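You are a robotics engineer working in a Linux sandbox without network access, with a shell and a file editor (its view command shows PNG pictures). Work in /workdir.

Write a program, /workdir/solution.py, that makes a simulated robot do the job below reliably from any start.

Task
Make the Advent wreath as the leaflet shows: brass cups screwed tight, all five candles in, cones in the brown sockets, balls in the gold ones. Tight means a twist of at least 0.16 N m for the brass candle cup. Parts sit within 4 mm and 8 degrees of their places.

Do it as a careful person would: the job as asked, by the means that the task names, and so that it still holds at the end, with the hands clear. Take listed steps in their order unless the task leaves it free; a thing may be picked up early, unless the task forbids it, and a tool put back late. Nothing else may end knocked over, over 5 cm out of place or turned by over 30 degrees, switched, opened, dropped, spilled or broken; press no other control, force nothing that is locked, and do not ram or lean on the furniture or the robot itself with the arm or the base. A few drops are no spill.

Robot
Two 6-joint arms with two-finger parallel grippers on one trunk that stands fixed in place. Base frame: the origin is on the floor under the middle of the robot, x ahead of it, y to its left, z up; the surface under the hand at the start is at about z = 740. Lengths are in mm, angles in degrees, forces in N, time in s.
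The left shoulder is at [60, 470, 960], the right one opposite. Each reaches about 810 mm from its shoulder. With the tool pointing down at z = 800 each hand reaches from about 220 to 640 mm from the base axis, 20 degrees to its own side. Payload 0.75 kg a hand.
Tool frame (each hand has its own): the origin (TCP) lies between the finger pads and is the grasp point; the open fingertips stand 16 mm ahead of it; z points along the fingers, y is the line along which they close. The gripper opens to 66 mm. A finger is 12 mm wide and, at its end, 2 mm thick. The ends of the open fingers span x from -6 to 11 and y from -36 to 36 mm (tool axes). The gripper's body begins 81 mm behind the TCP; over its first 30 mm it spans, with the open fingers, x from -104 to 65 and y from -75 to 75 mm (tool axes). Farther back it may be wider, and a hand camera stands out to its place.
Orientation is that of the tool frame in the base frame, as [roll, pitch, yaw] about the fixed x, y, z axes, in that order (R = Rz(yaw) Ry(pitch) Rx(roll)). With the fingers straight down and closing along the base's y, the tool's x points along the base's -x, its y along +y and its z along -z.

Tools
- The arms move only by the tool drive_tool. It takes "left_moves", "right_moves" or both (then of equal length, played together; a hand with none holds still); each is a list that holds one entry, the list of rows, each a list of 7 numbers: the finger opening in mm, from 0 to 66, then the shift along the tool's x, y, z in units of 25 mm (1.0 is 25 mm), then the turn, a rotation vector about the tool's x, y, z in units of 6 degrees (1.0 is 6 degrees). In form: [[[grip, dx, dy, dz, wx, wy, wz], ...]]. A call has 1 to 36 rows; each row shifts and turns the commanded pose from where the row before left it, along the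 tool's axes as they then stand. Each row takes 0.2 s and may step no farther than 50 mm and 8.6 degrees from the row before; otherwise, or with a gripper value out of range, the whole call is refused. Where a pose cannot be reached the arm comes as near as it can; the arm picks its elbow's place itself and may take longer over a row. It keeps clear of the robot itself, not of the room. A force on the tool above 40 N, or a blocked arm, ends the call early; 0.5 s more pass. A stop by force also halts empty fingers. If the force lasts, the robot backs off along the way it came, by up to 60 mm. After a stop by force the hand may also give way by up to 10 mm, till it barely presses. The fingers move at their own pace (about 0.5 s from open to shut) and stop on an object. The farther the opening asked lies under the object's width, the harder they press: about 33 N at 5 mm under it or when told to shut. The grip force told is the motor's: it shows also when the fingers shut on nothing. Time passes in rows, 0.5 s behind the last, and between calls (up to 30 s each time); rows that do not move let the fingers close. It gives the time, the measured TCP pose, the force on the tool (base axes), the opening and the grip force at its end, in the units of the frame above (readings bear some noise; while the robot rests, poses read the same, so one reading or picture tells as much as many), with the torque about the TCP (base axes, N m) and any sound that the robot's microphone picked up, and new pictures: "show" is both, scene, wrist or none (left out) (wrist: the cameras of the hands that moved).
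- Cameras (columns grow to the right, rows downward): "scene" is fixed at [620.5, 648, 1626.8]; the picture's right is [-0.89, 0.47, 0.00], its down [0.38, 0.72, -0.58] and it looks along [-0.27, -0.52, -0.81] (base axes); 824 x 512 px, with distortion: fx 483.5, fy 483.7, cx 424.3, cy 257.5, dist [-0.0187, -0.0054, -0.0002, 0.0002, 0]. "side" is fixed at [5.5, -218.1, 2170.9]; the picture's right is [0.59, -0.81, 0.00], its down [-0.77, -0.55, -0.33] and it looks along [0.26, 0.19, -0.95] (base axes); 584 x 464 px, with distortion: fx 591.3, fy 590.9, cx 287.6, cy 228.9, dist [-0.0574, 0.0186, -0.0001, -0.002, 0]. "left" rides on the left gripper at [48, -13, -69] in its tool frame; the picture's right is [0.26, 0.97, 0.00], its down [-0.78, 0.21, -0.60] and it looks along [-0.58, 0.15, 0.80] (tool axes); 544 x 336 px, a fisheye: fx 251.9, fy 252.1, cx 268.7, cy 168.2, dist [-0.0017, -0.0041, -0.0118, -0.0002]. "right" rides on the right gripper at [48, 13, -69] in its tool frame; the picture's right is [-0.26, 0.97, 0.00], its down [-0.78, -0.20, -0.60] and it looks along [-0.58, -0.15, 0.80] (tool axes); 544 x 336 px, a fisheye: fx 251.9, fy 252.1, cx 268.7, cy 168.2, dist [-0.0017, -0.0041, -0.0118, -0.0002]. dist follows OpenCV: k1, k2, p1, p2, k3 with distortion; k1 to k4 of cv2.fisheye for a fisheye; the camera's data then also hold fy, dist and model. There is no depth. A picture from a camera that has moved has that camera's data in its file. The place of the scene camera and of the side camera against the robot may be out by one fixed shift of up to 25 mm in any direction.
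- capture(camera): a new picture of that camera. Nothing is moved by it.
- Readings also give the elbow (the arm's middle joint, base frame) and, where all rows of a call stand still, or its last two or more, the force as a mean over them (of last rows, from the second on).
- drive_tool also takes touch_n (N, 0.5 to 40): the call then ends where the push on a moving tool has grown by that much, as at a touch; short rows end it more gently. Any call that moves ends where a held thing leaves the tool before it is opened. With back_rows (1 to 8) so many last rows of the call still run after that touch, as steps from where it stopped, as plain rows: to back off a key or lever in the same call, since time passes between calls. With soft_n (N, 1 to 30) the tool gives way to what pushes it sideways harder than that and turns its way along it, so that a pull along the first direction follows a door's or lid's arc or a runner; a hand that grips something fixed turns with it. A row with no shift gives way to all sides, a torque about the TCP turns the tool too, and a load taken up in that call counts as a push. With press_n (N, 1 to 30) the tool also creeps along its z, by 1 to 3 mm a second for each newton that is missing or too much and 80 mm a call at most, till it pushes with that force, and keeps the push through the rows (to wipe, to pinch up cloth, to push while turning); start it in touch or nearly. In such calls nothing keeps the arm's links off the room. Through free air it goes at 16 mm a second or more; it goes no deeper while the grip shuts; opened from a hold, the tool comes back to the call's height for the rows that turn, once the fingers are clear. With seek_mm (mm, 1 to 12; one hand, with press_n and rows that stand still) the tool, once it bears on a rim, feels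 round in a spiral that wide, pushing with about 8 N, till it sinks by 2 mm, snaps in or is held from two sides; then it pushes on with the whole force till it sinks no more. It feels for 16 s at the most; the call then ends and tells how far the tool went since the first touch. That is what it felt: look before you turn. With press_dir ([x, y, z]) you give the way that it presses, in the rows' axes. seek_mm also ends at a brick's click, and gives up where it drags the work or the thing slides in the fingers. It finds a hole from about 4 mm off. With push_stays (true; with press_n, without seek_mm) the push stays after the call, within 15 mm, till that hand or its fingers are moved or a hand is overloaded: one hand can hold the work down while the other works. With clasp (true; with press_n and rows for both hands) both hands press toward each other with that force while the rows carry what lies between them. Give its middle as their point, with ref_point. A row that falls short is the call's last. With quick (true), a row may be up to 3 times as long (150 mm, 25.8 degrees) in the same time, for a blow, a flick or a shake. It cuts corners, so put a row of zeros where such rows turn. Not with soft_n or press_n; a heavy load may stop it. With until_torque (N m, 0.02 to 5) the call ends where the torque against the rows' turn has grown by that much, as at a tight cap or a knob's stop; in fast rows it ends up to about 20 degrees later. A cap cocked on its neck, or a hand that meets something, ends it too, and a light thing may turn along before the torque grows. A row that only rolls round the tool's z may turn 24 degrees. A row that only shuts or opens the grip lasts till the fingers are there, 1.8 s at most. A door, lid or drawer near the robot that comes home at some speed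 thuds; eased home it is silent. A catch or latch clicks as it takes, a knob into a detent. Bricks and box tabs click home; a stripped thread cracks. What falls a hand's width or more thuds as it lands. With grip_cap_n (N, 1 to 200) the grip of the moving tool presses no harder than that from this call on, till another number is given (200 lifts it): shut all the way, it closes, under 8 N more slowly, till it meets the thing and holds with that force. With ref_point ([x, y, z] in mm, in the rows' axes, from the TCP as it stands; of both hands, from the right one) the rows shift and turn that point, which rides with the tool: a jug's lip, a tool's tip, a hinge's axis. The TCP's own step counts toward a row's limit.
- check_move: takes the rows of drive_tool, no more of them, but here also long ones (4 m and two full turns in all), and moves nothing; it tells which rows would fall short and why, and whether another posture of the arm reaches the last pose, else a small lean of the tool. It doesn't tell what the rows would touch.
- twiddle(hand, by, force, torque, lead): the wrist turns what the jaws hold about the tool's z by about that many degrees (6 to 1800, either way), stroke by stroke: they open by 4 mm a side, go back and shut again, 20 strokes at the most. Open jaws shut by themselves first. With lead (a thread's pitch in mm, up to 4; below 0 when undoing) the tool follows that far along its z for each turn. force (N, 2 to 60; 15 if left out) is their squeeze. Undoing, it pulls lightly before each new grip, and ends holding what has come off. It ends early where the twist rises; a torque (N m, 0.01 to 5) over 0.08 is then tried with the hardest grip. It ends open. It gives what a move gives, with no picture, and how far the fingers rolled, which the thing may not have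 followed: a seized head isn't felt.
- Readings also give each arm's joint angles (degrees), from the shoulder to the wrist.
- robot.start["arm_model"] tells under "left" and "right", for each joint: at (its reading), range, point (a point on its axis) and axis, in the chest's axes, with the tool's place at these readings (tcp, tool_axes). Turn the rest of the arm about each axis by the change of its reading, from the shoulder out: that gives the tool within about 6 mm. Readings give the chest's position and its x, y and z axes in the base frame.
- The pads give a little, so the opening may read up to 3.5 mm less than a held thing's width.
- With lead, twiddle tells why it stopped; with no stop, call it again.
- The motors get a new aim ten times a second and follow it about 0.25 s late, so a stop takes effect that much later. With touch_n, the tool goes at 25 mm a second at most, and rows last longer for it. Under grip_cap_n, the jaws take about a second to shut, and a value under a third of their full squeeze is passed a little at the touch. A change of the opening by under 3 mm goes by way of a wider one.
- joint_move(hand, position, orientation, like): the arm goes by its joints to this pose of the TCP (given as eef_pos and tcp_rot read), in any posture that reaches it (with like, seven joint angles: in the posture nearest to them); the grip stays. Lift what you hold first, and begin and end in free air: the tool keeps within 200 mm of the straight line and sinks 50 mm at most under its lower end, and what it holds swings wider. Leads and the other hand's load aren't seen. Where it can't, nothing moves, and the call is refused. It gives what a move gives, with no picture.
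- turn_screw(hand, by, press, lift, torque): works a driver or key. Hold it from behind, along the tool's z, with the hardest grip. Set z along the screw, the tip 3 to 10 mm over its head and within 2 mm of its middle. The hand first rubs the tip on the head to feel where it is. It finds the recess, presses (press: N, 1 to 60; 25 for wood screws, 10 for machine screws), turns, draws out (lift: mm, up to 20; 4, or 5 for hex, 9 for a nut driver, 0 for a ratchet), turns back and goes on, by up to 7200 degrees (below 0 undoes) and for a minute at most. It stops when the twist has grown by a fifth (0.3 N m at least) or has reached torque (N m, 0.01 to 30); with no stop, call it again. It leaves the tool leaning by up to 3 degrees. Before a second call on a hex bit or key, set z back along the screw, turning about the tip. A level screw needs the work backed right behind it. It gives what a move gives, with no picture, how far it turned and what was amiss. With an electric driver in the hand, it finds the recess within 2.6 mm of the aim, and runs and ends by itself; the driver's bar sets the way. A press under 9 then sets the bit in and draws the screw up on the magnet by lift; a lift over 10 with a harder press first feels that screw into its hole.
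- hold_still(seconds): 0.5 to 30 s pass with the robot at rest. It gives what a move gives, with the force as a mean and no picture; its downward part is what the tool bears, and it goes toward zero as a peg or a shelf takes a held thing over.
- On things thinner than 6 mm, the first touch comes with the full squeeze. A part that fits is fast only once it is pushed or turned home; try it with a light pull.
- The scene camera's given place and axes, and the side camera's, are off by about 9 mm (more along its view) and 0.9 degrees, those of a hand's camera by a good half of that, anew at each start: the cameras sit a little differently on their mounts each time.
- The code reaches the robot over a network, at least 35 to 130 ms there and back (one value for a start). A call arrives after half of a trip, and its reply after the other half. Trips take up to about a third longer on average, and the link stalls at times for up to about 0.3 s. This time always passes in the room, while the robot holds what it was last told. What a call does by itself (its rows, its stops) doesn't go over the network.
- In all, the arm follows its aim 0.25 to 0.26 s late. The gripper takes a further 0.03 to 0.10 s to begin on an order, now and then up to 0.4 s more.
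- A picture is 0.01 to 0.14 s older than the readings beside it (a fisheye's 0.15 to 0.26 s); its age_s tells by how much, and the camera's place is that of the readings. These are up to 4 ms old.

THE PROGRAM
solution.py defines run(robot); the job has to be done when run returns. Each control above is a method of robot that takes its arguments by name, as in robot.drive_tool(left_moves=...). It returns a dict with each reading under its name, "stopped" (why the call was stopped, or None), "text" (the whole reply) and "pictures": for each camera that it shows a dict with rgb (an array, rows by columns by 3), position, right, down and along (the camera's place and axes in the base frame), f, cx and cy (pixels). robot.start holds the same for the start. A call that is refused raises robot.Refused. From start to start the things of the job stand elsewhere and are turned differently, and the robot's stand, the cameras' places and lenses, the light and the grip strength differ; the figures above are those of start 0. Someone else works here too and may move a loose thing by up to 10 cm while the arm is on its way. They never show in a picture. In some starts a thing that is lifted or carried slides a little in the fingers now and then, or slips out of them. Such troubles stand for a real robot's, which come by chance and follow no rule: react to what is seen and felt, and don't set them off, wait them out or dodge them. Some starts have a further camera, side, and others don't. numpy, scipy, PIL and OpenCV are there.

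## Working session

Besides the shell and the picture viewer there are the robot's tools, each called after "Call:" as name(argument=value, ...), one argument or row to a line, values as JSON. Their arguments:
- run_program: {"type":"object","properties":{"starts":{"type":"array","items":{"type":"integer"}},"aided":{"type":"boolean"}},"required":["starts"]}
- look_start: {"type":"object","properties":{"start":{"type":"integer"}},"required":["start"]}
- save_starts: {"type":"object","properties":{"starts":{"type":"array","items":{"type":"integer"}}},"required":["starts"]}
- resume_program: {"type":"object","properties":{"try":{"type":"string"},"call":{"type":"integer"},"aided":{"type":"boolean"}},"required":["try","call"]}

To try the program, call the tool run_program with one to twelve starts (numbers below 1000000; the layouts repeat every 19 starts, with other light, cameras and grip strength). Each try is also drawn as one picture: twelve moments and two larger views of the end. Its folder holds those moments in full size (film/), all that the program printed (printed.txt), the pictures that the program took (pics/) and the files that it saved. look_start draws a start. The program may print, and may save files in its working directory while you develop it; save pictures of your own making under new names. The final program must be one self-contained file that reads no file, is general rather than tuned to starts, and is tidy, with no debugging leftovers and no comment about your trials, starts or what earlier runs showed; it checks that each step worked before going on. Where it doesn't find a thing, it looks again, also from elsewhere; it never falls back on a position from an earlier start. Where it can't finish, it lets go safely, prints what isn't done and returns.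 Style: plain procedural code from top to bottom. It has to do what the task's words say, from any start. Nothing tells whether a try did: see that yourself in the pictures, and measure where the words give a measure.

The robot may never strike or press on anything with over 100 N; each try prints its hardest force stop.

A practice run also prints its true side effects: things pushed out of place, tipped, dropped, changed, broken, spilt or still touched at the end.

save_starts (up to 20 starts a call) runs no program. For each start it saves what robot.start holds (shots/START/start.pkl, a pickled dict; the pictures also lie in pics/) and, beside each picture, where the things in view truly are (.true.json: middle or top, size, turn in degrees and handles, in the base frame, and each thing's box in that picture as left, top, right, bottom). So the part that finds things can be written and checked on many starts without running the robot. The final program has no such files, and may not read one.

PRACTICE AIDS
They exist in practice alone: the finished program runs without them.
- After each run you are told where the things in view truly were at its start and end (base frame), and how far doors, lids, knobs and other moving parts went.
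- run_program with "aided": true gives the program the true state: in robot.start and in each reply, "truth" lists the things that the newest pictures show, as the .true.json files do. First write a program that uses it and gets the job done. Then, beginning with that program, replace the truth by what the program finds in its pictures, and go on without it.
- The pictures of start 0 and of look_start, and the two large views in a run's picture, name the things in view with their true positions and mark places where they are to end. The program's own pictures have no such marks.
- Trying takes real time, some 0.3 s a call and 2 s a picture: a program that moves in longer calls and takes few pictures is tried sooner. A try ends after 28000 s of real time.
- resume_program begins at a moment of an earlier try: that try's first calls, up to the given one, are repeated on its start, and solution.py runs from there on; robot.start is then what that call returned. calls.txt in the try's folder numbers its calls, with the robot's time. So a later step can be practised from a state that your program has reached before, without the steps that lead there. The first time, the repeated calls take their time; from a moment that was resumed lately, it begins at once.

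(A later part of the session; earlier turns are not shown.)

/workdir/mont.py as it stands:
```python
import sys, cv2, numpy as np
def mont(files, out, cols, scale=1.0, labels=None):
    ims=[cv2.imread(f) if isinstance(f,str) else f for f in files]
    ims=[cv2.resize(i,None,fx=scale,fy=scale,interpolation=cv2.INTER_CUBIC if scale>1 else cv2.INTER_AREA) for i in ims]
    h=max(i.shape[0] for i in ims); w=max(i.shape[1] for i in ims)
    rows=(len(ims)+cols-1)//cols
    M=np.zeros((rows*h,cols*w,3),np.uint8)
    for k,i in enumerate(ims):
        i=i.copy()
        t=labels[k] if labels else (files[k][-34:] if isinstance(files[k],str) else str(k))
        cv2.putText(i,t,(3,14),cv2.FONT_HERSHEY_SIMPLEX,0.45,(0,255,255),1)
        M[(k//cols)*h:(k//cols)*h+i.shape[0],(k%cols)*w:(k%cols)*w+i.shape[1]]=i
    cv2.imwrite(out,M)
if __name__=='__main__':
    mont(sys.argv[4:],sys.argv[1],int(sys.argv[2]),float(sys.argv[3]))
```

```bash
cd /workdir; ls -R runs | head -90; cat runs/002_start0/printed.txt | cut -c1-400 | head -70; cat runs/002_start0/calls.txt
```

```text
runs:
002_start0

runs/002_start0:
calls.txt
film
film.png
log.pkl
pics
printed.txt
solution.py

runs/002_start0/film:
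00_0s.png
01_6s.png
02_6s.png
03_13s.png
04_13s.png
05_19s.png
06_19s.png
07_26s.png
08_26s.png
09_29s.png
10_29s.png
11_29s.png

runs/002_start0/pics:
000_left.json
000_left.png
000_right.json
000_right.png
000_scene.json
000_scene.png
000_side.json
000_side.png
005_right.json
005_right.png
007_right.json
007_right.png
008_right.json
008_right.png
009_right.json
009_right.png
010_right.json
010_right.png
011_right.json
011_right.png
013_right.json
013_right.png
015_right.json
015_right.png
017_right.json
017_right.png
018_right.json
018_right.png
019_right.json
019_right.png
020_left.json
020_left.png
022_left.json
022_left.png
023_left.json
023_left.png
023_scene.json
023_scene.png
/workdir/runs/002_start0 ['.link', 'solution.py', 'printed.txt', 'pics'] True 3.13.15 (main, Aug  5 2026, 12:25:43) [GCC 15.3.0] 2
['Refused', 'start']
0.7464408874511719 0.8 [320.5, -148.9, 1034.6] [-179.1, -0.6, -179.7]
0.6715402603149414 1.6 [320.5, -148.9, 1034.6] [-179.1, -0.6, -179.7]
0.6556882858276367 2.4 [320.5, -148.9, 1034.6] [-179.1, -0.7, -179.7]
t: 2.4
left_eef_pos: [365.3, 203.0, 1046.9]
left_tcp_rot: [179.2, -1.1, 179.9]
left_ft_force: [-1.9, 0.9, -0.5]
left_mean force: [-1.77, 1.15, -1.12]
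left_wrist_torque: [-0.01, -0.06, 0.02]
left_grip_width: 66.1
left_gripper_force: 0.0
left_joint angles: [41.1, 9.9, 0.0, 79.8, 0.2, 91.6, 41.0]
left_elbow: [143.3, 395.8, 1246.6]
right_eef_pos: [320.5, -148.9, 1034.6]
right_tcp_rot: [-179.1, -0.7, -179.7]
right_ft_force: [-0.7, 0.3, -0.6]
right_mean force: [0.36, -0.15, -0.07]
right_wrist_torque: [0.02, -0.07, 0.03]
right_grip_width: 66.1
right_gripper_force: 0.0
right_joint angles: [51.0, 11.3, 0.0, 80.2, 0.0, 89.6, 50.7]
right_elbow: [137.4, -377.5, 1239.1]
right joints allow a turn about the tool's z of: [120.0, -220.0]
chest position: [0.2, 0.0, 960.0]
chest axes: [[1.0, 0.0, 0.0], [0.0, 1.0, 0.0], [0.0, 0.0, 1.0]]
dict_keys(['stopped', 'text', 't', 'left_eef_pos', 'left_tcp_rot', 'left_ft_force', 'left_mean force', 'left_wrist_torque', 'left_grip_width', 'left_gripper_force', 'left_joint angles', 'left_elbow', 'right_eef_pos', 'right_tcp_rot', 'right_ft_force', 'right_mean force', 'right_wrist_torque', 'right_grip_width', 'right_gripper_force', 'right_joint angles', 'right_elbow', "right joints allow a turn
left rt 1.5 t 4.3 cmd [ 330.  400. 1000.] err [ 1.4 -3.7 -1.1] [-0.4  0.4  0.2] F [3.2, -1.0, -0.1] [0.02, 0.01, 0.04] [14.9, -13.1, 0.0, 116.1, 0.5, 77.4, 14.9] None
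right rt 3.0 t 6.2 cmd [ 390.    0. 1000.] err [ -6.8 -22.4   6.8] [-0.3 -0.   0.3] F [-2.3, -3.6, -0.6] [0.09, -0.02, 0.04] [54.2, 53.0, 0.0, 14.7, -0.2, 112.6, 53.8] None
t: 6.2
left_eef_pos: [330.4, 396.5, 997.7]
left_tcp_rot: [-179.5, -0.4, -179.8]
left_ft_force: [3.3, -1.2, 0.6]
left_wrist_torque: [0.02, 0.02, 0.03]
left_grip_width: 66.1
left_gripper_force: 0.1
left_joint angles: [14.8, -13.2, 0.0, 116.4, 0.6, 77.2, 14.8]
left_elbow: [49.4, 472.9, 1265.1]
right_eef_pos: [383.2, -22.4, 1006.8]
right_tcp_rot: [-179.7, 0.0, -179.7]
right_ft_force: [-2.3, -3.6, -0.6]
right_wrist_torque: [0.09, -0.02, 0.04]
right_grip_width: 66.1
right_gripper_force: 0.1
right_joint angles: [54.2, 53.0, 0.0, 14.7, -0.2, 112.6, 53.8]
right_elbow: [220.8, -243.0, 1091.9]
right hand out of reach, approached as far as the arm can: row 6 (row 6: the arm is stretched; short by 24.0 mm and 0.0 degrees)
right joints allow a turn about the tool's z of: [120.0, -230.0]
chest position: [0.2, 0.0, 960.0]
chest axes: [[1.0, 0.0, 0.0], [0.0, 1.0, 0.0], [0.0, 0.0, 1.0]]
{'position': array([ 335.6,   -9. , 1076.7]), 'right': array([ 0.2496,  0.9683, -0.0049]), 'down': array([ 0.7773, -0.1975,  0.5974]), 'along': array([ 0.5775, -0.1529, -0.802 ]), 'f': 251.9, 'cx': 268.7, 'cy': 168.2, 'fy': 252.1, 'dist': array([-0.0017, -0.0041, -0.0118, -0.0002]), 'model': 'fisheye', 'age_s': 0.215}
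taken dict_keys(['stopped', 'text', 'taken', 'truth', 'pictures'])
right rt 2.6 t 7.6 cmd [390.   0. 900.] err [ -6.8 -21.6  -1.2] [-1.   0.4  0.2] F [5.4, 5.7, -0.6] [-0.01, 0.01, 0.05] [54.3, 46.1, 0.0, 49.0, -0.2, 86.0, 54.1] None
right rt 2.5 t 8.8 cmd [390.   0. 830.] err [ -6.3 -20.3  10.8] [ 0.1 -0.4  0.2] F [-0.1, 0.1, 1.6] [0.0, 0.09, 0.05] [54.3, 48.0, 0.0, 56.7, -0.2, 75.0, 54.1] None
right rt 3.3 t 10.9 cmd [ 390. -100.  830.] err [-11.5 -19.2  -2.3] [-0.8  0.6 -0.2] F [4.1, 4.3, -0.9] [-0.01, 0.02, -0.09] [47.8, 33.9, 0.0, 85.7, -0.2, 61.5, 3.1] None
right rt 2.8 t 12.5 cmd [300. -50. 830.] err [ -9.6 -22.7  -0.8] [-1.   0.3  0.1] F [4.4, 5.7, -1.9] [-0.06, 0.01, 0.03] [60.0, 31.3, 0.0, 90.1, -0.3, 59.7, 15.0] None
right rt 2.8 t 14.1 cmd [300. -50. 830.] err [ -6.4 -22.8   1.2] [-0.7  0.2 -0.3] F [2.3, 3.9, -3.0] [-0.06, 0.0, 0.03] [63.6, 20.2, 0.0, 115.8, -30.8, 18.7, 45.9] None
right rt 1.9 t 16.5 cmd [300. -50. 950.] err [-13.4 -21.5   6.2] [-0.4 -0.3  1.2] F [-3.2, -4.8, -1.0] [0.0, -0.01, 0.07] [60.5, 21.5, 0.0, 80.3, -0.4, 78.4, 59.4] None
right rt 3.5 t 19.0 cmd [ 213. -312.  950.] err [ -6.6 -17.9   6.8] [ 0.4 -0.5  0.2] F [1.0, 1.6, 0.6] [0.03, -0.05, -0.08] [43.8, -27.0, 0.0, 136.0, 0.0, 70.3, 43.6] None
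right rt 2.4 t 20.4 cmd [ 213. -312.  840.] err [ -6.8 -17.6   9.9] [ 0.7 -0.8  0.3] F [0.6, 0.0, 1.1] [-0.02, 0.02, 0.06] [43.8, -12.9, 0.0, 149.0, 0.0, 42.9, 43.5] None
right rt 2.6 t 21.6 cmd [ 213. -312.  810.] err [ -6.8 -17.1   9.8] [ 0.5 -0.5  0.3] F [0.7, 0.3, 1.3] [-0.03, 0.0, -0.03] [43.9, -6.1, 0.0, 150.8, 0.1, 34.5, 43.4] None
right rt 2.7 t 23.2 cmd [ 213. -312.  950.] err [-11.7 -22.6   2.4] [-0.1  0.3  0.4] F [-0.6, -0.5, -2.6] [-0.01, -0.01, -0.04] [43.7, -27.5, 0.0, 137.3, 0.1, 70.5, 43.2] None
left rt 3.5 t 25.6 cmd [470. 220. 900.] err [-0.3  3.9  1. ] [-0.2  0.4  0.5] F [-4.5, 3.2, 0.1] [-0.02, -0.03, 0.06] [30.9, 28.2, 0.0, 80.3, 0.3, 71.7, 11.3] None
left rt 2.3 t 27.2 cmd [470. 220. 840.] err [ 2.3  2.  -4.4] [0.4 0.9 0.7] F [3.4, -2.1, -1.5] [0.01, 0.01, -0.07] [34.0, 22.1, 0.0, 111.1, -21.3, 19.9, 33.0] None
left rt 3.6 t 28.7 cmd [351. 249. 840.] err [ 2.8 -0.7 -1. ] [0.3 0.  0.4] F [3.2, -2.3, -2.0] [0.08, -0.01, 0.04] [43.4, 6.6, 0.0, 136.2, -51.4, 15.2, 71.2] None
1 0.8 s drive_tool
2 1.6 s drive_tool
3 2.4 s drive_tool
4 4.3 s drive_tool
5 6.2 s drive_tool
6 6.2 s capture
7 7.6 s drive_tool
8 8.8 s drive_tool
9 10.9 s drive_tool
10 12.5 s drive_tool
11 14.1 s drive_tool
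12 16.5 s drive_tool
13 19.0 s drive_tool
14 20.4 s drive_tool
15 21.6 s drive_tool
16 23.2 s drive_tool
17 25.6 s drive_tool
18 27.2 s drive_tool
19 28.7 s drive_tool
```

```bash
cd /workdir; P=runs/002_start0/pics; python3 mont.py v/m1.png 2 1.7 $P/{007,008,009,010,011,013}_right.png;  python3 mont.py v/m2.png 2 1.7 $P/{017,018,019}_right.png $P/{020,022,023}_left.png
```

```text
(no output)
```

View /workdir/v/m1.png

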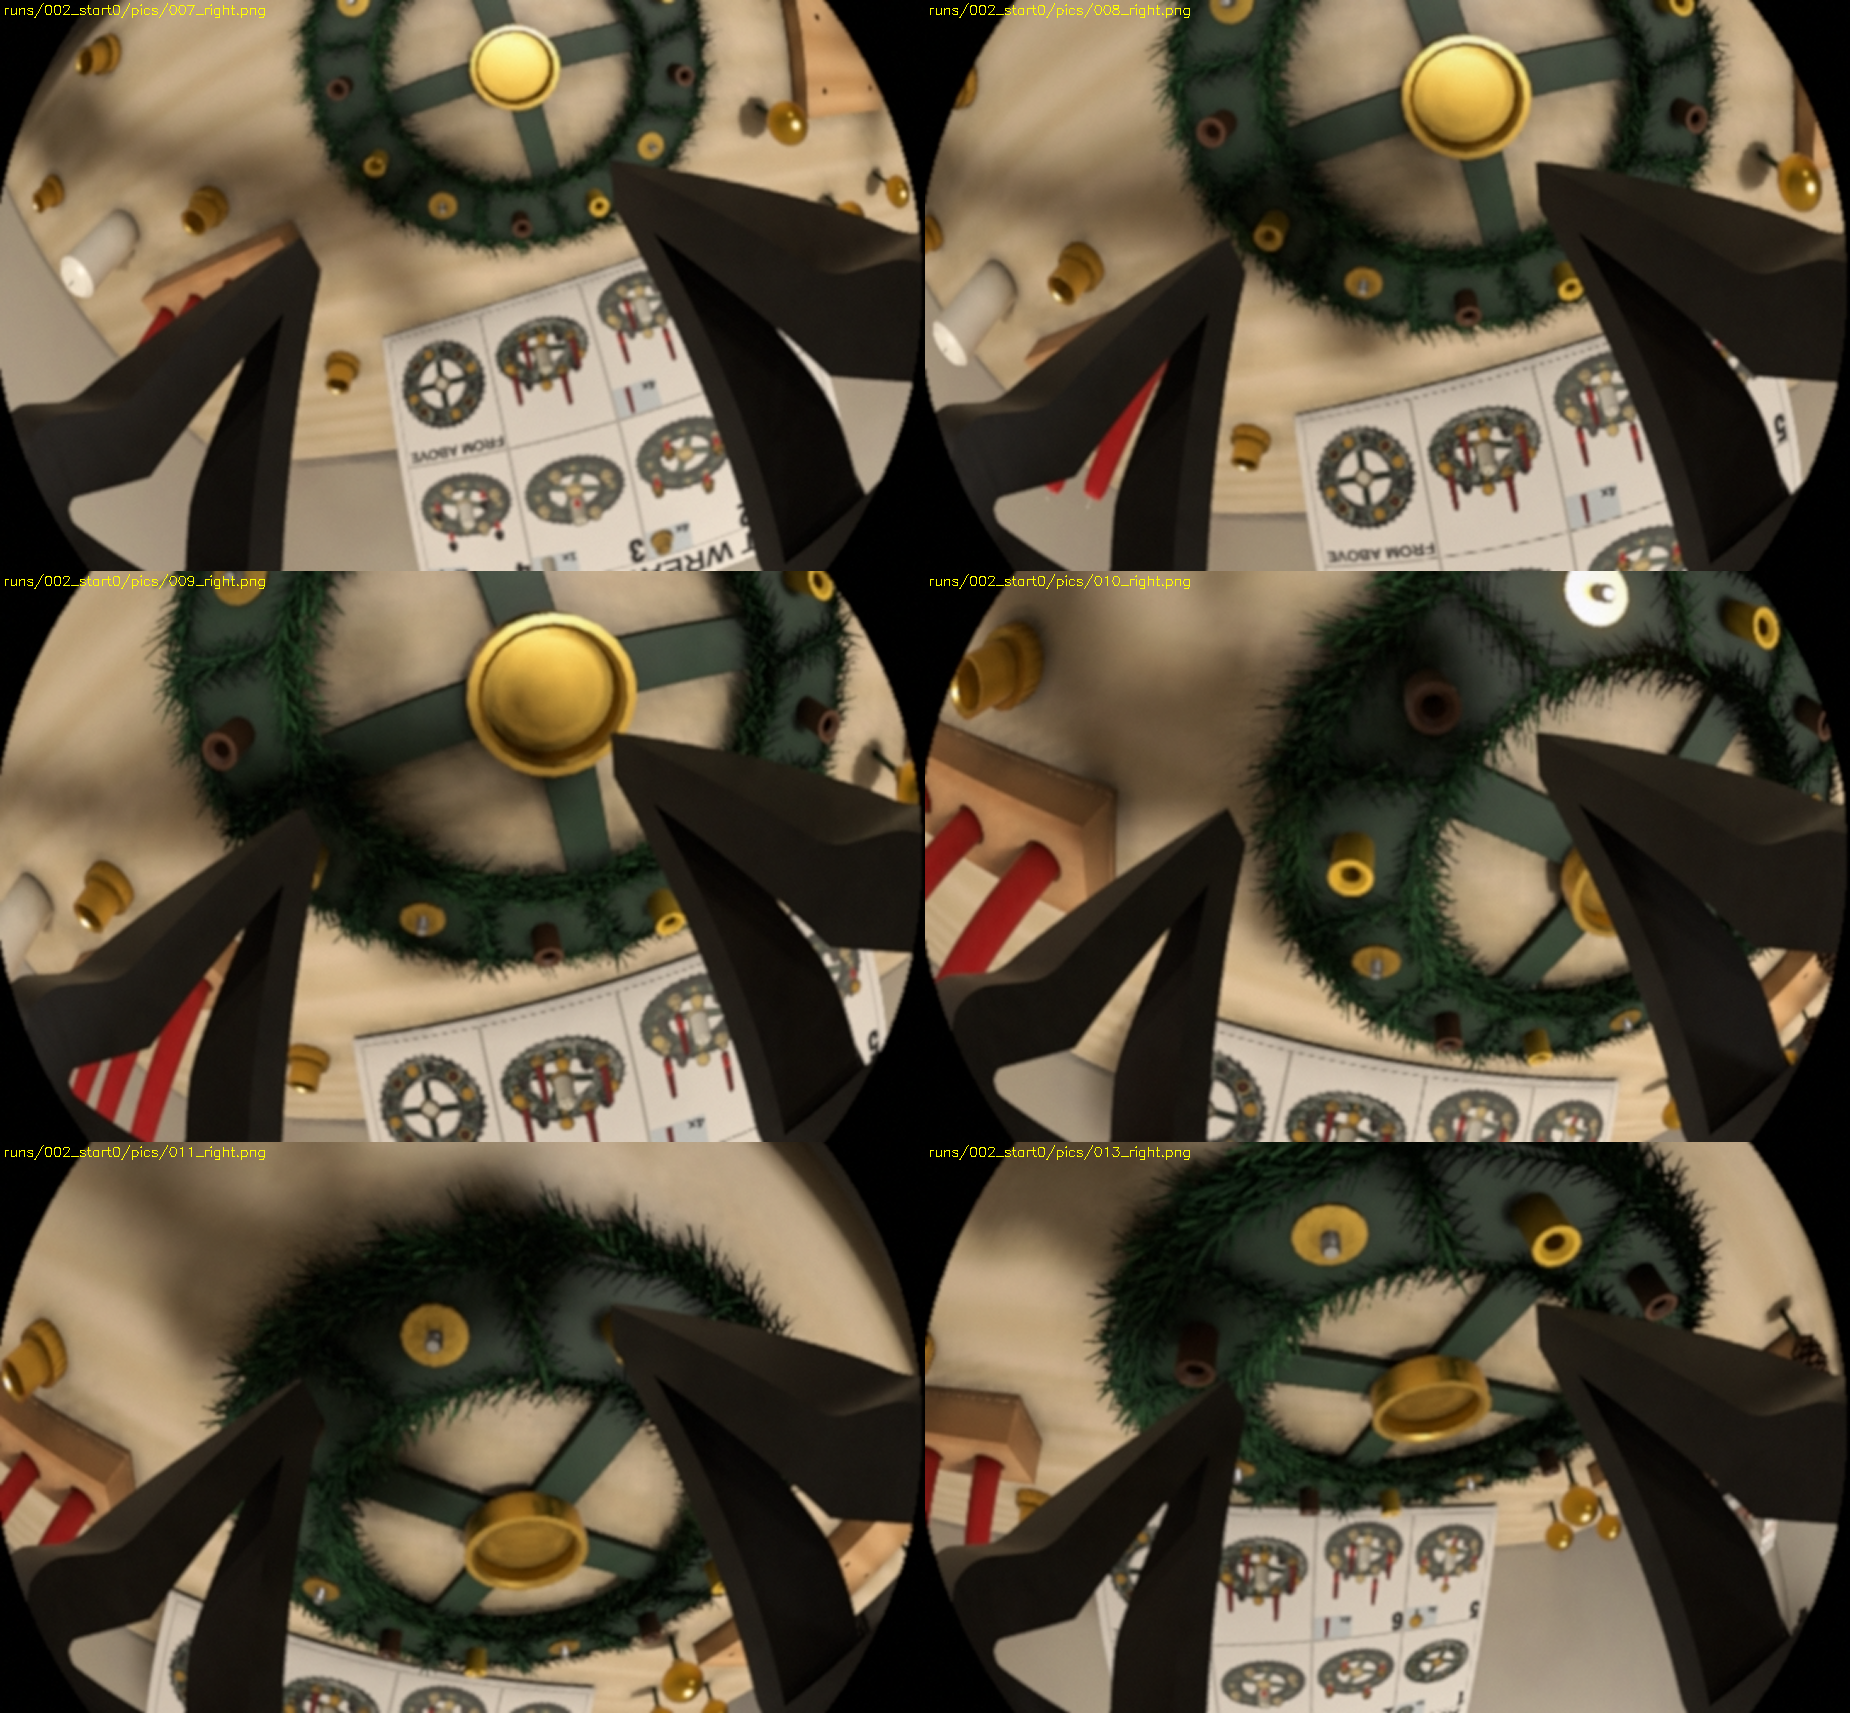

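View /workdir/v/m2.png

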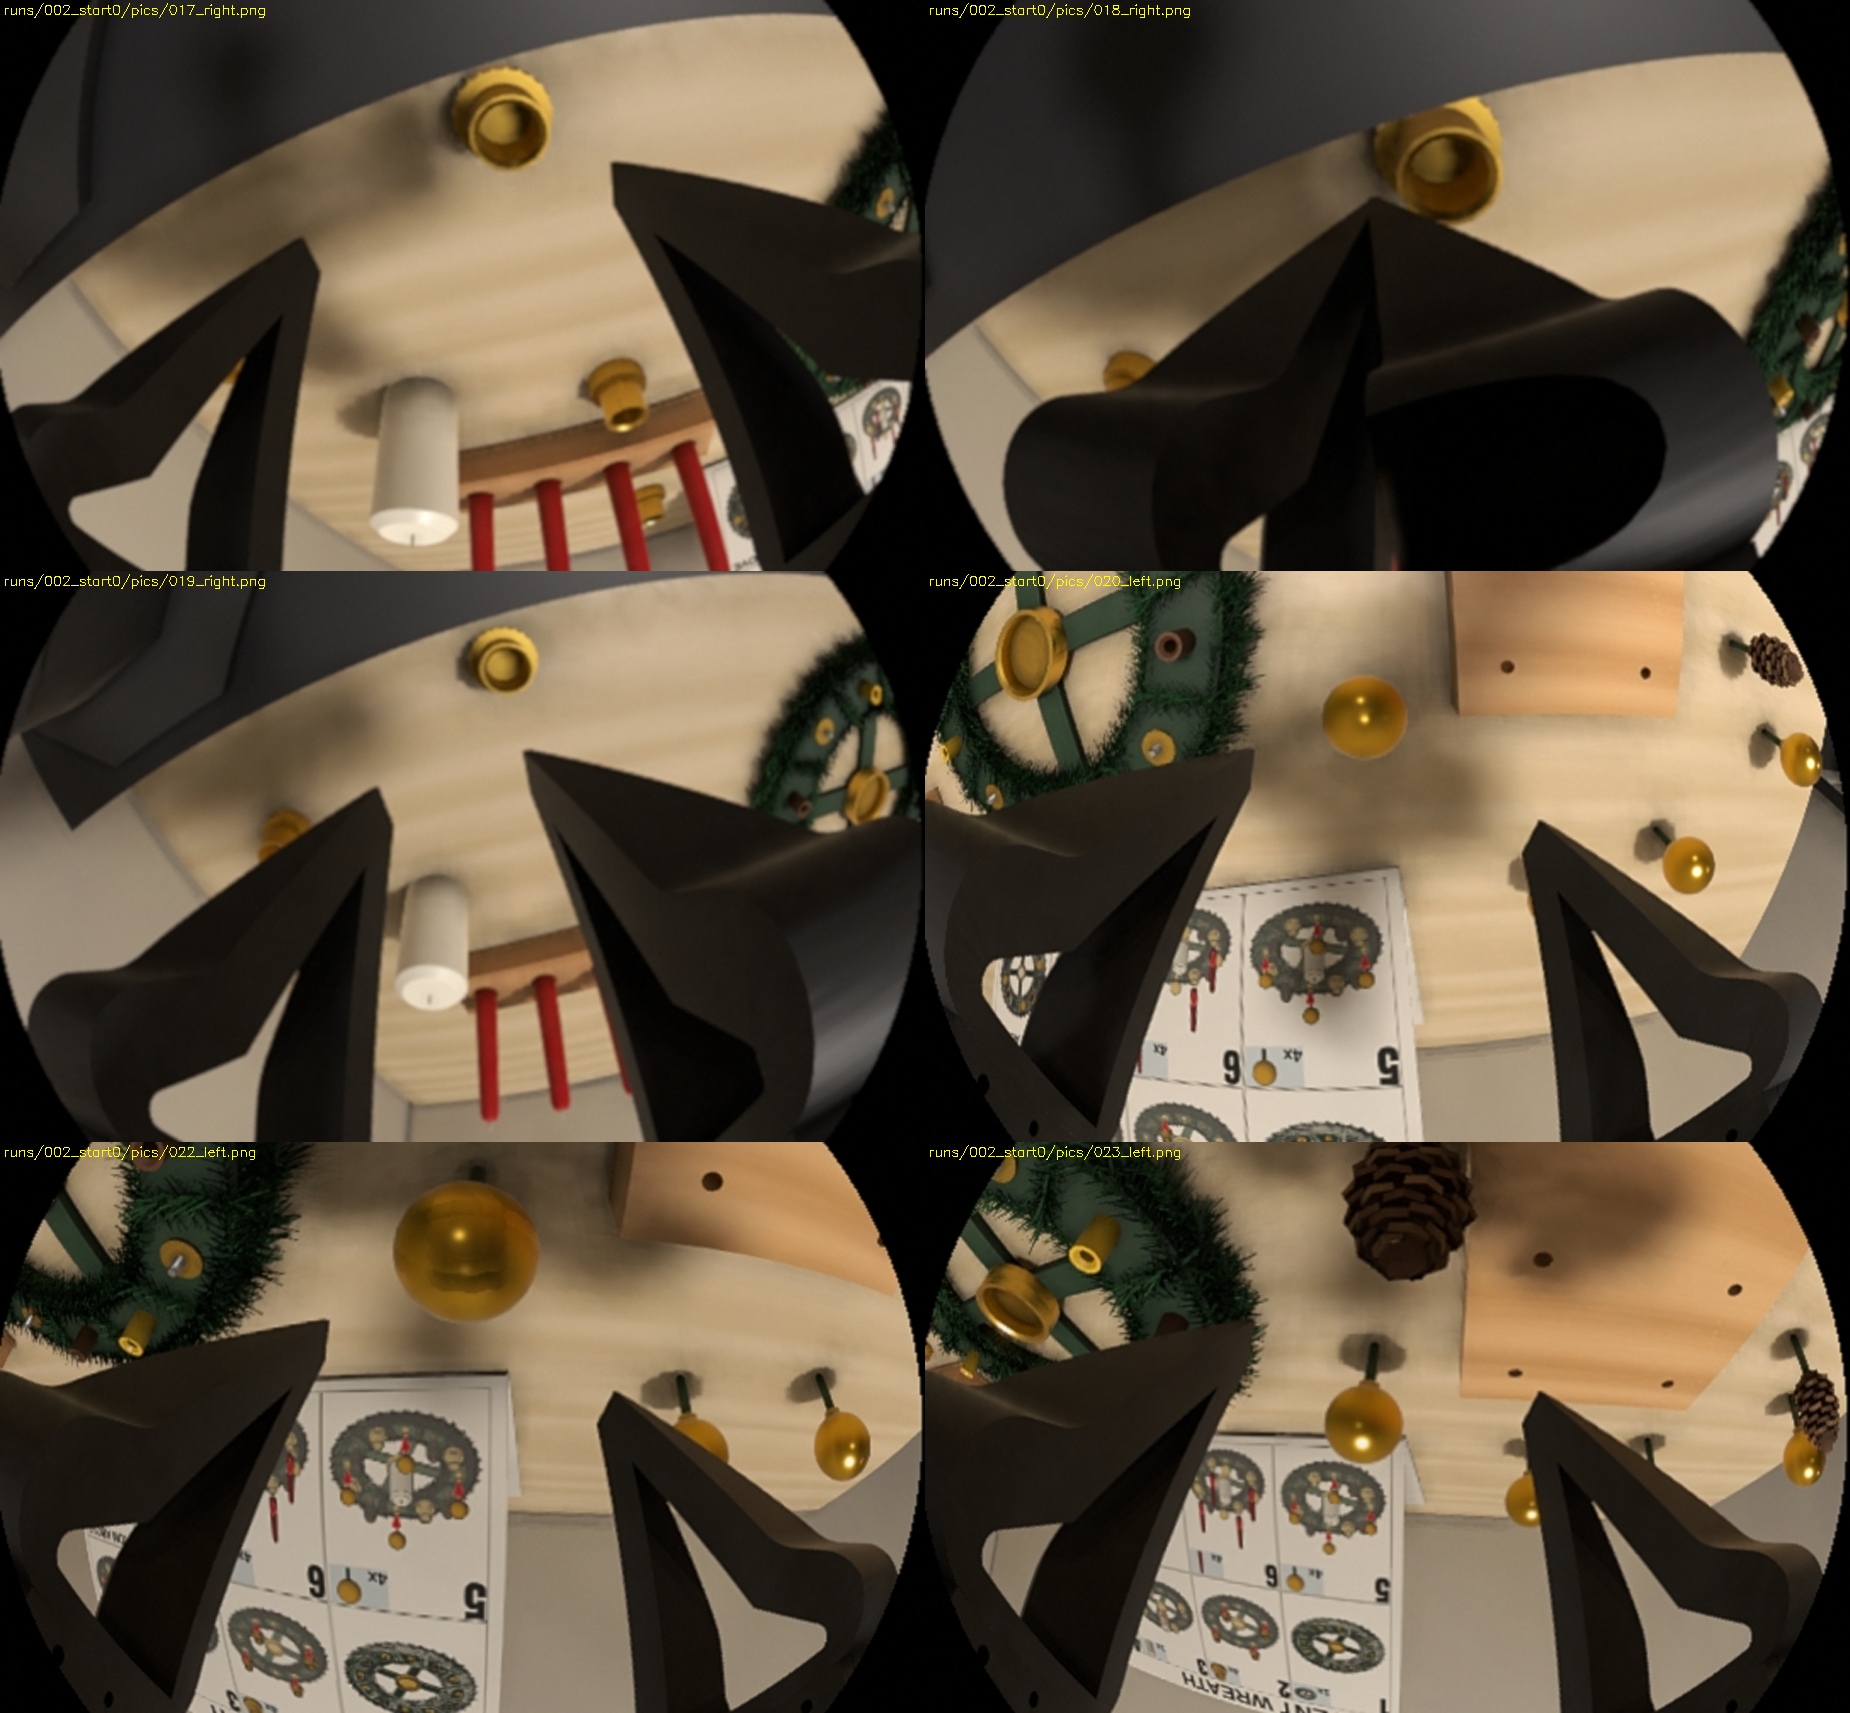

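```bash
mkdir -p /workdir/dev; cd /workdir/dev; cat > kin.py <<'E'
import numpy as np
from scipy.spatial.transform import Rotation as Rot
SIDE={'left':1.0,'right':-1.0}
def rx(a):
    c,s=np.cos(a),np.sin(a); return np.array([[1,0,0],[0,c,-s],[0,s,c]])
def ry(a):
    c,s=np.cos(a),np.sin(a); return np.array([[c,0,s],[0,1,0],[-s,0,c]])
def rz(a):
    c,s=np.cos(a),np.sin(a); return np.array([[c,-s,0],[s,c,0],[0,0,1]])
# internal joints (rad): waist about +z, shoulder, elbow, roll, wrist, turn
def fk(h,q,frames=False):
    p0=np.array([60,470*SIDE[h],960.])
    R1=rz(q[0]); R2=R1@ry(q[1]); p1=p0+R2@[60,0,300]
    R3=R2@ry(q[2]); p2=p1+R3@[0,0,300]
    R4=R3@rz(q[3]); R5=R4@ry(q[4]); R6=R5@rz(q[5]); p3=p2+R6@[0,0,199.7]
    if frames: return p3,R6,[p0,p0,p1,p2,p2,p2],[R1[:,2],R2[:,1],R3[:,1],R4[:,2],R5[:,1],R6[:,2]]
    return p3,R6
def ik(h,p,R):
    w=p-199.7*R[:,2]-[60,470*SIDE[h],960.]
    q0=np.arctan2(w[1],w[0]); r=np.hypot(w[0],w[1]); d=np.hypot(r,w[2])
    L=np.hypot(60,300); off=np.arctan2(60,300)
    c=(d*d-L*L-300**2)/(2*L*300)
    if abs(c)>1: return None
    e=np.arccos(c)
    q1=np.arctan2(r,w[2])-np.arctan2(300*np.sin(e),L+300*np.cos(e))-off
    q2=e+off
    M=(rz(q0)@ry(q1+q2)).T@R
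    q4=np.arccos(np.clip(M[2,2],-1,1)); q3=np.arctan2(M[1,2],M[0,2]); q5=np.arctan2(M[2,1],-M[2,0])
    return np.array([q0,q1,q2,q3,q4,q5])
def pose(r,h):
    return np.array(r[h+'_eef_pos'],float), Rot.from_euler('xyz',r[h+'_tcp_rot'],degrees=True).as_matrix()
def down(yaw,pitch=0):
    return rz(np.radians(yaw))@ry(np.radians(180-pitch))
def rows(p0,R0,p1,R1,g,step=30,astep=6):
    rv=Rot.from_matrix(R0.T@R1).as_rotvec(degrees=True)
    n=max(1,int(np.ceil(max(np.linalg.norm(p1-p0)/step,np.linalg.norm(rv)/astep))))
    out=[];R=R0
    for i in range(n):
        out.append([float(g)]+list(R.T@(p1-p0)/n/25)+list(rv/n/6))
        R=R@Rot.from_rotvec(rv/n,degrees=True).as_matrix()
    return out
E
python3 -c "
from kin import *
import pickle
L=pickle.load(open('../runs/002_start0/log.pkl','rb'))
for r in L:
    for h in ('left','right'):
        if h+'_eef_pos' in r: print(h,np.degrees(ik(h,*pose(r,h))).round(2),r[h+'_joint angles'])
"
```

```text
left [-14.84 -13.22 116.16  -0.5   77.34 -14.93] [14.9, -13.1, 0.0, 116.1, 0.5, 77.4, 14.9]
right [ 5.097e+01  1.128e+01  8.029e+01 -3.000e-02  8.957e+01  5.067e+01] [51.0, 11.3, 0.0, 80.2, 0.0, 89.6, 50.7]
left [-14.79 -13.37 116.54  -0.6   77.09 -14.85] [14.8, -13.2, 0.0, 116.4, 0.6, 77.2, 14.8]
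right [ 54.23  52.25  16.19  -0.19 111.8   53.86] [54.2, 53.0, 0.0, 14.7, -0.2, 112.6, 53.8]
left [-14.77 -13.39 116.58  -0.6   77.07 -14.84] [14.8, -13.3, 0.0, 116.4, 0.6, 77.2, 14.8]
right [54.31 46.03 49.07 -0.26 85.95 54.13] [54.3, 46.1, 0.0, 49.0, -0.2, 86.0, 54.1]
left [-14.78 -13.41 116.6   -0.6   77.07 -14.85] [14.8, -13.3, 0.0, 116.4, 0.6, 77.2, 14.8]
right [54.35 47.9  56.8  -0.28 74.98 54.22] [54.3, 48.0, 0.0, 56.7, -0.2, 75.0, 54.1]
left [-14.75 -13.45 116.66  -0.6   77.05 -14.82] [14.8, -13.3, 0.0, 116.5, 0.6, 77.2, 14.8]
right [47.82 33.79 85.9  -0.17 61.32  3.1 ] [47.8, 33.9, 0.0, 85.7, -0.2, 61.5, 3.1]
left [-14.76 -13.47 116.68  -0.6   77.05 -14.82] [14.8, -13.3, 0.0, 116.5, 0.6, 77.2, 14.8]
right [60.   31.23 90.23 -0.29 59.54 15.05] [60.0, 31.3, 0.0, 90.1, -0.3, 59.7, 15.0]
left [-14.74 -13.47 116.68  -0.6   77.05 -14.8 ] [14.8, -13.3, 0.0, 116.5, 0.6, 77.2, 14.8]
right [ 63.6   20.05 115.97 -30.88  18.58  46.01] [63.6, 20.2, 0.0, 115.8, -30.8, 18.7, 45.9]
left [-14.74 -13.47 116.68  -0.6   77.05 -14.8 ] [14.7, -13.4, 0.0, 116.5, 0.6, 77.2, 14.8]
right [60.58 21.43 80.39 -0.47 78.37 59.47] [60.5, 21.5, 0.0, 80.3, -0.4, 78.4, 59.4]
left [-14.72 -13.5  116.7   -0.6   77.05 -14.79] [14.7, -13.4, 0.0, 116.6, 0.6, 77.2, 14.8]
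right [ 4.3790e+01 -2.7080e+01  1.3613e+02 -6.0000e-02  7.0310e+01  4.3610e+01] [43.8, -27.0, 0.0, 136.0, 0.0, 70.3, 43.6]
left [-14.72 -13.5  116.7   -0.6   77.05 -14.79] [14.7, -13.4, 0.0, 116.6, 0.6, 77.2, 14.8]
right [ 4.3880e+01 -1.2980e+01  1.4911e+02 -7.0000e-02  4.2820e+01  4.3630e+01] [43.8, -12.9, 0.0, 149.0, 0.0, 42.9, 43.5]
left [-14.71 -13.52 116.72  -0.6   77.05 -14.77] [14.7, -13.4, 0.0, 116.6, 0.6, 77.2, 14.8]
right [ 4.3930e+01 -6.1100e+00  1.5093e+02  3.0000e-02  3.4480e+01  4.3600e+01] [43.9, -6.1, 0.0, 150.8, 0.1, 34.5, 43.4]
left [-14.71 -13.52 116.71  -0.6   77.07 -14.77] [14.7, -13.4, 0.0, 116.6, 0.6, 77.2, 14.8]
right [ 43.64 -27.55 137.35   0.14  70.48  43.2 ] [43.7, -27.5, 0.0, 137.3, 0.1, 70.5, 43.2]
left [-30.84  28.14  80.44  -0.37  71.66 -11.23] [30.9, 28.2, 0.0, 80.3, 0.3, 71.7, 11.3]
right [ 43.64 -27.66 137.23   0.14  70.72  43.2 ] [43.7, -27.6, 0.0, 137.1, 0.1, 70.7, 43.2]
left [-33.99  22.04 111.15  21.46  19.92 -33.2 ] [34.0, 22.1, 0.0, 111.1, -21.3, 19.9, 33.0]
right [ 4.3710e+01 -2.7680e+01  1.3718e+02  7.0000e-02  7.0710e+01  4.3290e+01] [43.7, -27.6, 0.0, 137.1, 0.1, 70.8, 43.1]
left [-43.44   6.55 136.29  51.8   15.16 -71.7 ] [43.4, 6.6, 0.0, 136.2, -51.4, 15.2, 71.2]
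right [ 43.62 -27.7  137.15   0.15  70.69  43.17] [43.6, -27.6, 0.0, 137.0, 0.1, 70.8, 43.1]
```

```bash
cd /workdir/dev; python3 -c "
from kin import *
import pickle
from scipy.optimize import least_squares
L=pickle.load(open('../runs/002_start0/log.pkl','rb'))
D=[]
for r in L:
    for h in ('left','right'):
        if h+'_eef_pos' in r:
            j=np.radians(np.array(r[h+'_joint angles'])[[0,1,3,4,5,6]]); 
            if h=='left': j=j*[-1,1,1,-1,1,-1]
            D.append((h,j,pose(r,h)[0]))
def f(x):
    o=[]
    for h,q,p in D:
        p0=np.array([60,470*SIDE[h],960.])
        R2=rz(q[0])@ry(q[1]); R3=R2@ry(q[2]); R6=R3@rz(q[3])@ry(q[4])@rz(q[5])
        o+=list(p0+R2@[x[0],0,x[1]]+R3@[0,0,x[2]]+R6@[0,0,x[3]]-p)
    return o
s=least_squares(f,[60,300,300,200]); print(s.x,np.std(s.fun))
"
cat > ../solution.py <<'E'
import sys; sys.path.insert(0,'/workdir/dev')
from kin import *
import pickle, time
def run(robot):
    r=robot.start; log=[]
    C={h:pose(r,h) for h in('left','right')}
    def send(h,ps,tag,g=66,**k):
        rs=[]
        for p,R in ps:
            rs+=rows(*C[h],np.array(p,float),R,g); C[h]=(np.array(p,float),R)
        r=robot.drive_tool(**{h+'_moves':[rs]},**k)
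        q,Q=pose(r,h)
        dq=np.degrees(ik(h,q,Q)-ik(h,*C[h]))
        print(tag,'t',r['t'],'err',(q-C[h][0]).round(1),'dq',dq.round(2),'F',r[h+'_ft_force'],r[h+'_wrist_torque'],r['stopped'])
        log.append((tag,C[h],r)); return r
    send('left',[([330,400,1000],down(0))],'park')
    h='right'
    P=np.array([380,-120,850.]); R=down(45)
    send(h,[(P,R)],'go')
    for i in range(3): send(h,[(P,R)],'still')
    send(h,[(P,R)]*15,'still3s')
    q=ik(h,P,R)
    for a in [3,0,-0.2,-0.4,-0.6,-0.8,-1,-1.3,-1.6,-2,-3,-2.8,-2.6,-2.4,-2.2,-2,-1.7,-1.4,-1,0]:
        send(h,[fk(h,q+np.radians(a)*np.array([1,1,1,1,1,1]))],'all %.1f'%a)
    for amp in (1.0,1.5,2.0):
      for sg in (1,-1):
        ps=[fk(h,q+np.radians(sg*amp*(-1)**i*(1-i/8))*np.array([1,-.7,1,1,1,1])) for i in range(9)]
        send(h,ps,'dither %.1f'%(sg*amp))
    for d in ([0,0,40],[0,0,-40],[30,0,0],[-30,0,0],[0,30,0],[0,-30,0]):
        send(h,[(P+d,R)],'out'); send(h,[(P,R)],'back'+str(d)); send(h,[(P,R)]*5,'still')
    pickle.dump(log,open('log.pkl','wb'))
E
```

```text
[ 59.62069188 300.07724893 300.02515162 199.82619236] 0.20630966991883173
```

```bash
cd /workdir/dev; sed -i 's/\[60,0,300\]/[59.55,0,300]/; s/np.hypot(60,300)/np.hypot(59.55,300)/; s/np.arctan2(60,300)/np.arctan2(59.55,300)/; s/199\.7/199.8/g' kin.py
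```

```text
(no output)
```

Call:
run_program(
  starts=[0],
  aided=true,
)

```text
start 0: the program ran to its end; ended at 62 s after 50 calls; force stops 0; side effects: none; picture: runs/003_start0/film.png
truly, at the start (base frame, mm): fir wreath ring middle [392.0, 12.0, 759.0], turned -179.0 degrees; red candle middle [483.0, -238.0, 821.0], turned -89.0 degrees; pine cone pick middle [226.0, 222.0, 775.0], turned 143.0 degrees; gold ball pick middle [571.0, 417.0, 774.0], turned 174.0 degrees; red candle middle [484.0, -294.0, 821.0], turned -89.0 degrees; pine cone pick middle [267.0, 460.0, 775.0], turned 140.0 degrees; gold ball pick middle [470.0, 220.0, 773.0], turned 137.0 degrees; red candle middle [485.0, -350.0, 821.0], turned -89.0 degrees; pine cone pick middle [430.0, 461.0, 775.0], turned 76.0 degrees; gold ball pick middle [491.0, 511.0, 774.0], turned 16.0 degrees; red candle middle [485.0, -406.0, 821.0], turned -89.0 degrees; pine cone pick middle [351.0, 249.0, 775.0], turned -166.0 degrees; gold ball pick middle [586.0, 323.0, 774.0], turned 10.0 degrees; white pillar candle middle [379.0, -416.0, 790.0], turned 177.0 degrees; brass candle cup middle [407.0, -284.0, 758.0], turned 174.0 degrees; brass candle cup middle [213.0, -312.0, 758.0], turned 160.0 degrees
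truly, at the end (base frame, mm): fir wreath ring middle [392.0, 12.0, 759.0], turned -179.0 degrees; red candle middle [483.0, -238.0, 821.0], turned -89.0 degrees; pine cone pick middle [226.0, 222.0, 775.0], turned 143.0 degrees; gold ball pick middle [571.0, 417.0, 774.0], turned 174.0 degrees; red candle middle [484.0, -294.0, 821.0], turned -89.0 degrees; pine cone pick middle [267.0, 460.0, 775.0], turned 140.0 degrees; gold ball pick middle [470.0, 220.0, 773.0], turned 137.0 degrees; red candle middle [485.0, -350.0, 821.0], turned -89.0 degrees; pine cone pick middle [430.0, 461.0, 775.0], turned 76.0 degrees; gold ball pick middle [491.0, 511.0, 774.0], turned 16.0 degrees; red candle middle [485.0, -406.0, 821.0], turned -89.0 degrees; pine cone pick middle [351.0, 249.0, 775.0], turned -166.0 degrees; gold ball pick middle [586.0, 323.0, 774.0], turned 10.0 degrees; white pillar candle middle [379.0, -416.0, 790.0], turned 177.0 degrees; brass candle cup middle [407.0, -284.0, 758.0], turned 174.0 degrees; brass candle cup middle [213.0, -312.0, 758.0], turned 160.0 degrees
0.28 -0.2 ] F [1.2, -0.3, -0.6] [0.06, -0.03, 0.06] None
dither 2.0 t 39.5 err [ 0.2  0.9 -2. ] dq [ 0.09  0.5  -0.46 -0.1   0.26  0.04] F [0.1, 0.3, -0.2] [-0.03, 0.04, -0.03] None
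dither -2.0 t 42.6 err [ 0.2 -0.7 -2.3] dq [-0.04  0.32 -0.08 -0.1   0.06  0.01] F [1.6, 1.0, -0.8] [-0.03, 0.0, 0.05] None
out t 43.6 err [ -2.1  -3.3 -10.2] dq [-0.02  0.87  0.62 -0.15 -0.19  0.03] F [0.9, -0.5, -3.3] [0.0, -0.04, 0.07] None
back[0, 0, 40] t 44.6 err [2.2 1.4 8.8] dq [-0.02 -0.8  -0.46 -0.15  0.46  0.04] F [1.2, 0.1, 1.1] [-0.02, 0.03, 0.07] None
still t 46.1 err [2.1 1.4 8.1] dq [-0.02 -0.75 -0.39 -0.15  0.35  0.05] F [0.8, 0.3, 1.4] [0.0, 0.03, 0.03] None
out t 47.1 err [3.4 3.2 7.3] dq [-0.03 -0.44 -0.82 -0.04  0.46 -0.01] F [-0.5, 0.5, 2.1] [-0.03, 0.02, 0.04] None
back[0, 0, -40] t 48.1 err [ -2.9  -3.9 -10.7] dq [-0.04  0.92  0.68 -0.05 -0.29 -0.02] F [0.8, -0.2, -2.7] [0.04, -0.05, -0.03] None
still t 49.7 err [-2.9 -3.8 -9.5] dq [-0.03  0.82  0.59 -0.05 -0.11 -0.01] F [0.2, -0.2, -2.5] [-0.01, -0.02, 0.05] None
out t 50.4 err [-1.4 -2.2  1.8] dq [-0.03 -0.68  0.85 -0.11 -0.27  0.32] F [-4.8, -3.9, 1.2] [0.03, 0.01, -0.05] None
back[30, 0, 0] t 51.2 err [ 2.5 -2.  -4.7] dq [-0.35  0.88 -0.56 -0.08  0.38 -0.42] F [3.5, 3.9, -2.0] [-0.03, 0.02, 0.07] None
still t 52.7 err [ 1.9 -2.3 -5.2] dq [-0.33  0.82 -0.34 -0.08  0.22 -0.39] F [3.8, 3.6, -1.5] [-0.03, 0.0, 0.05] None
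out t 53.5 err [ 1.2 -1.1 -5.1] dq [-0.18  0.82 -0.31 -0.06  0.09 -0.46] F [3.0, 4.2, -0.6] [-0.05, 0.01, 0.04] None
back[-30, 0, 0] t 54.2 err [-3.4 -0.3  1.5] dq [ 0.32 -0.56  0.68 -0.11 -0.11  0.47] F [-3.6, -4.7, 0.2] [0.02, 0.02, -0.07] None
still t 55.8 err [-2.6  0.2  1.6] dq [ 0.29 -0.42  0.39 -0.11  0.03  0.44] F [-3.4, -4.4, -0.1] [0.04, -0.02, -0.07] None
out t 56.6 err [-0.8 -2.2  0.8] dq [-0.05 -0.47  0.68 -0.11 -0.2  -0.31] F [-3.9, -4.5, 0.5] [0.05, -0.04, 0.05] None
back[0, 30, 0] t 57.4 err [ 0.   3.1 -5.9] dq [ 0.28  1.35 -1.14 -0.07  0.49  0.41] F [4.9, 4.9, -1.6] [0.02, 0.08, -0.05] None
still t 59.0 err [-0.2  2.2 -6.3] dq [ 0.22  1.25 -0.87 -0.07  0.32  0.36] F [4.3, 5.1, -1.1] [-0.03, 0.0, -0.09] None
out t 59.7 err [ 1.   3.8 -6.1] dq [ 0.29  1.48 -1.25 -0.11  0.37  0.44] F [3.9, 4.6, -1.8] [-0.02, 0.04, -0.04] None
back[0, -30, 0] t 60.5 err [-0.4 -4.   2.2] dq [-0.25 -0.75  0.85 -0.11 -0.1  -0.6 ] F [-3.5, -4.2, 1.5] [-0.04, -0.04, 0.06] None
still t 62.0 err [-0.1 -3.5  2.3] dq [-0.24 -0.66  0.67 -0.11 -0.01 -0.58] F [-4.0, -4.0, -0.1] [0.05, -0.05, 0.07] None
```

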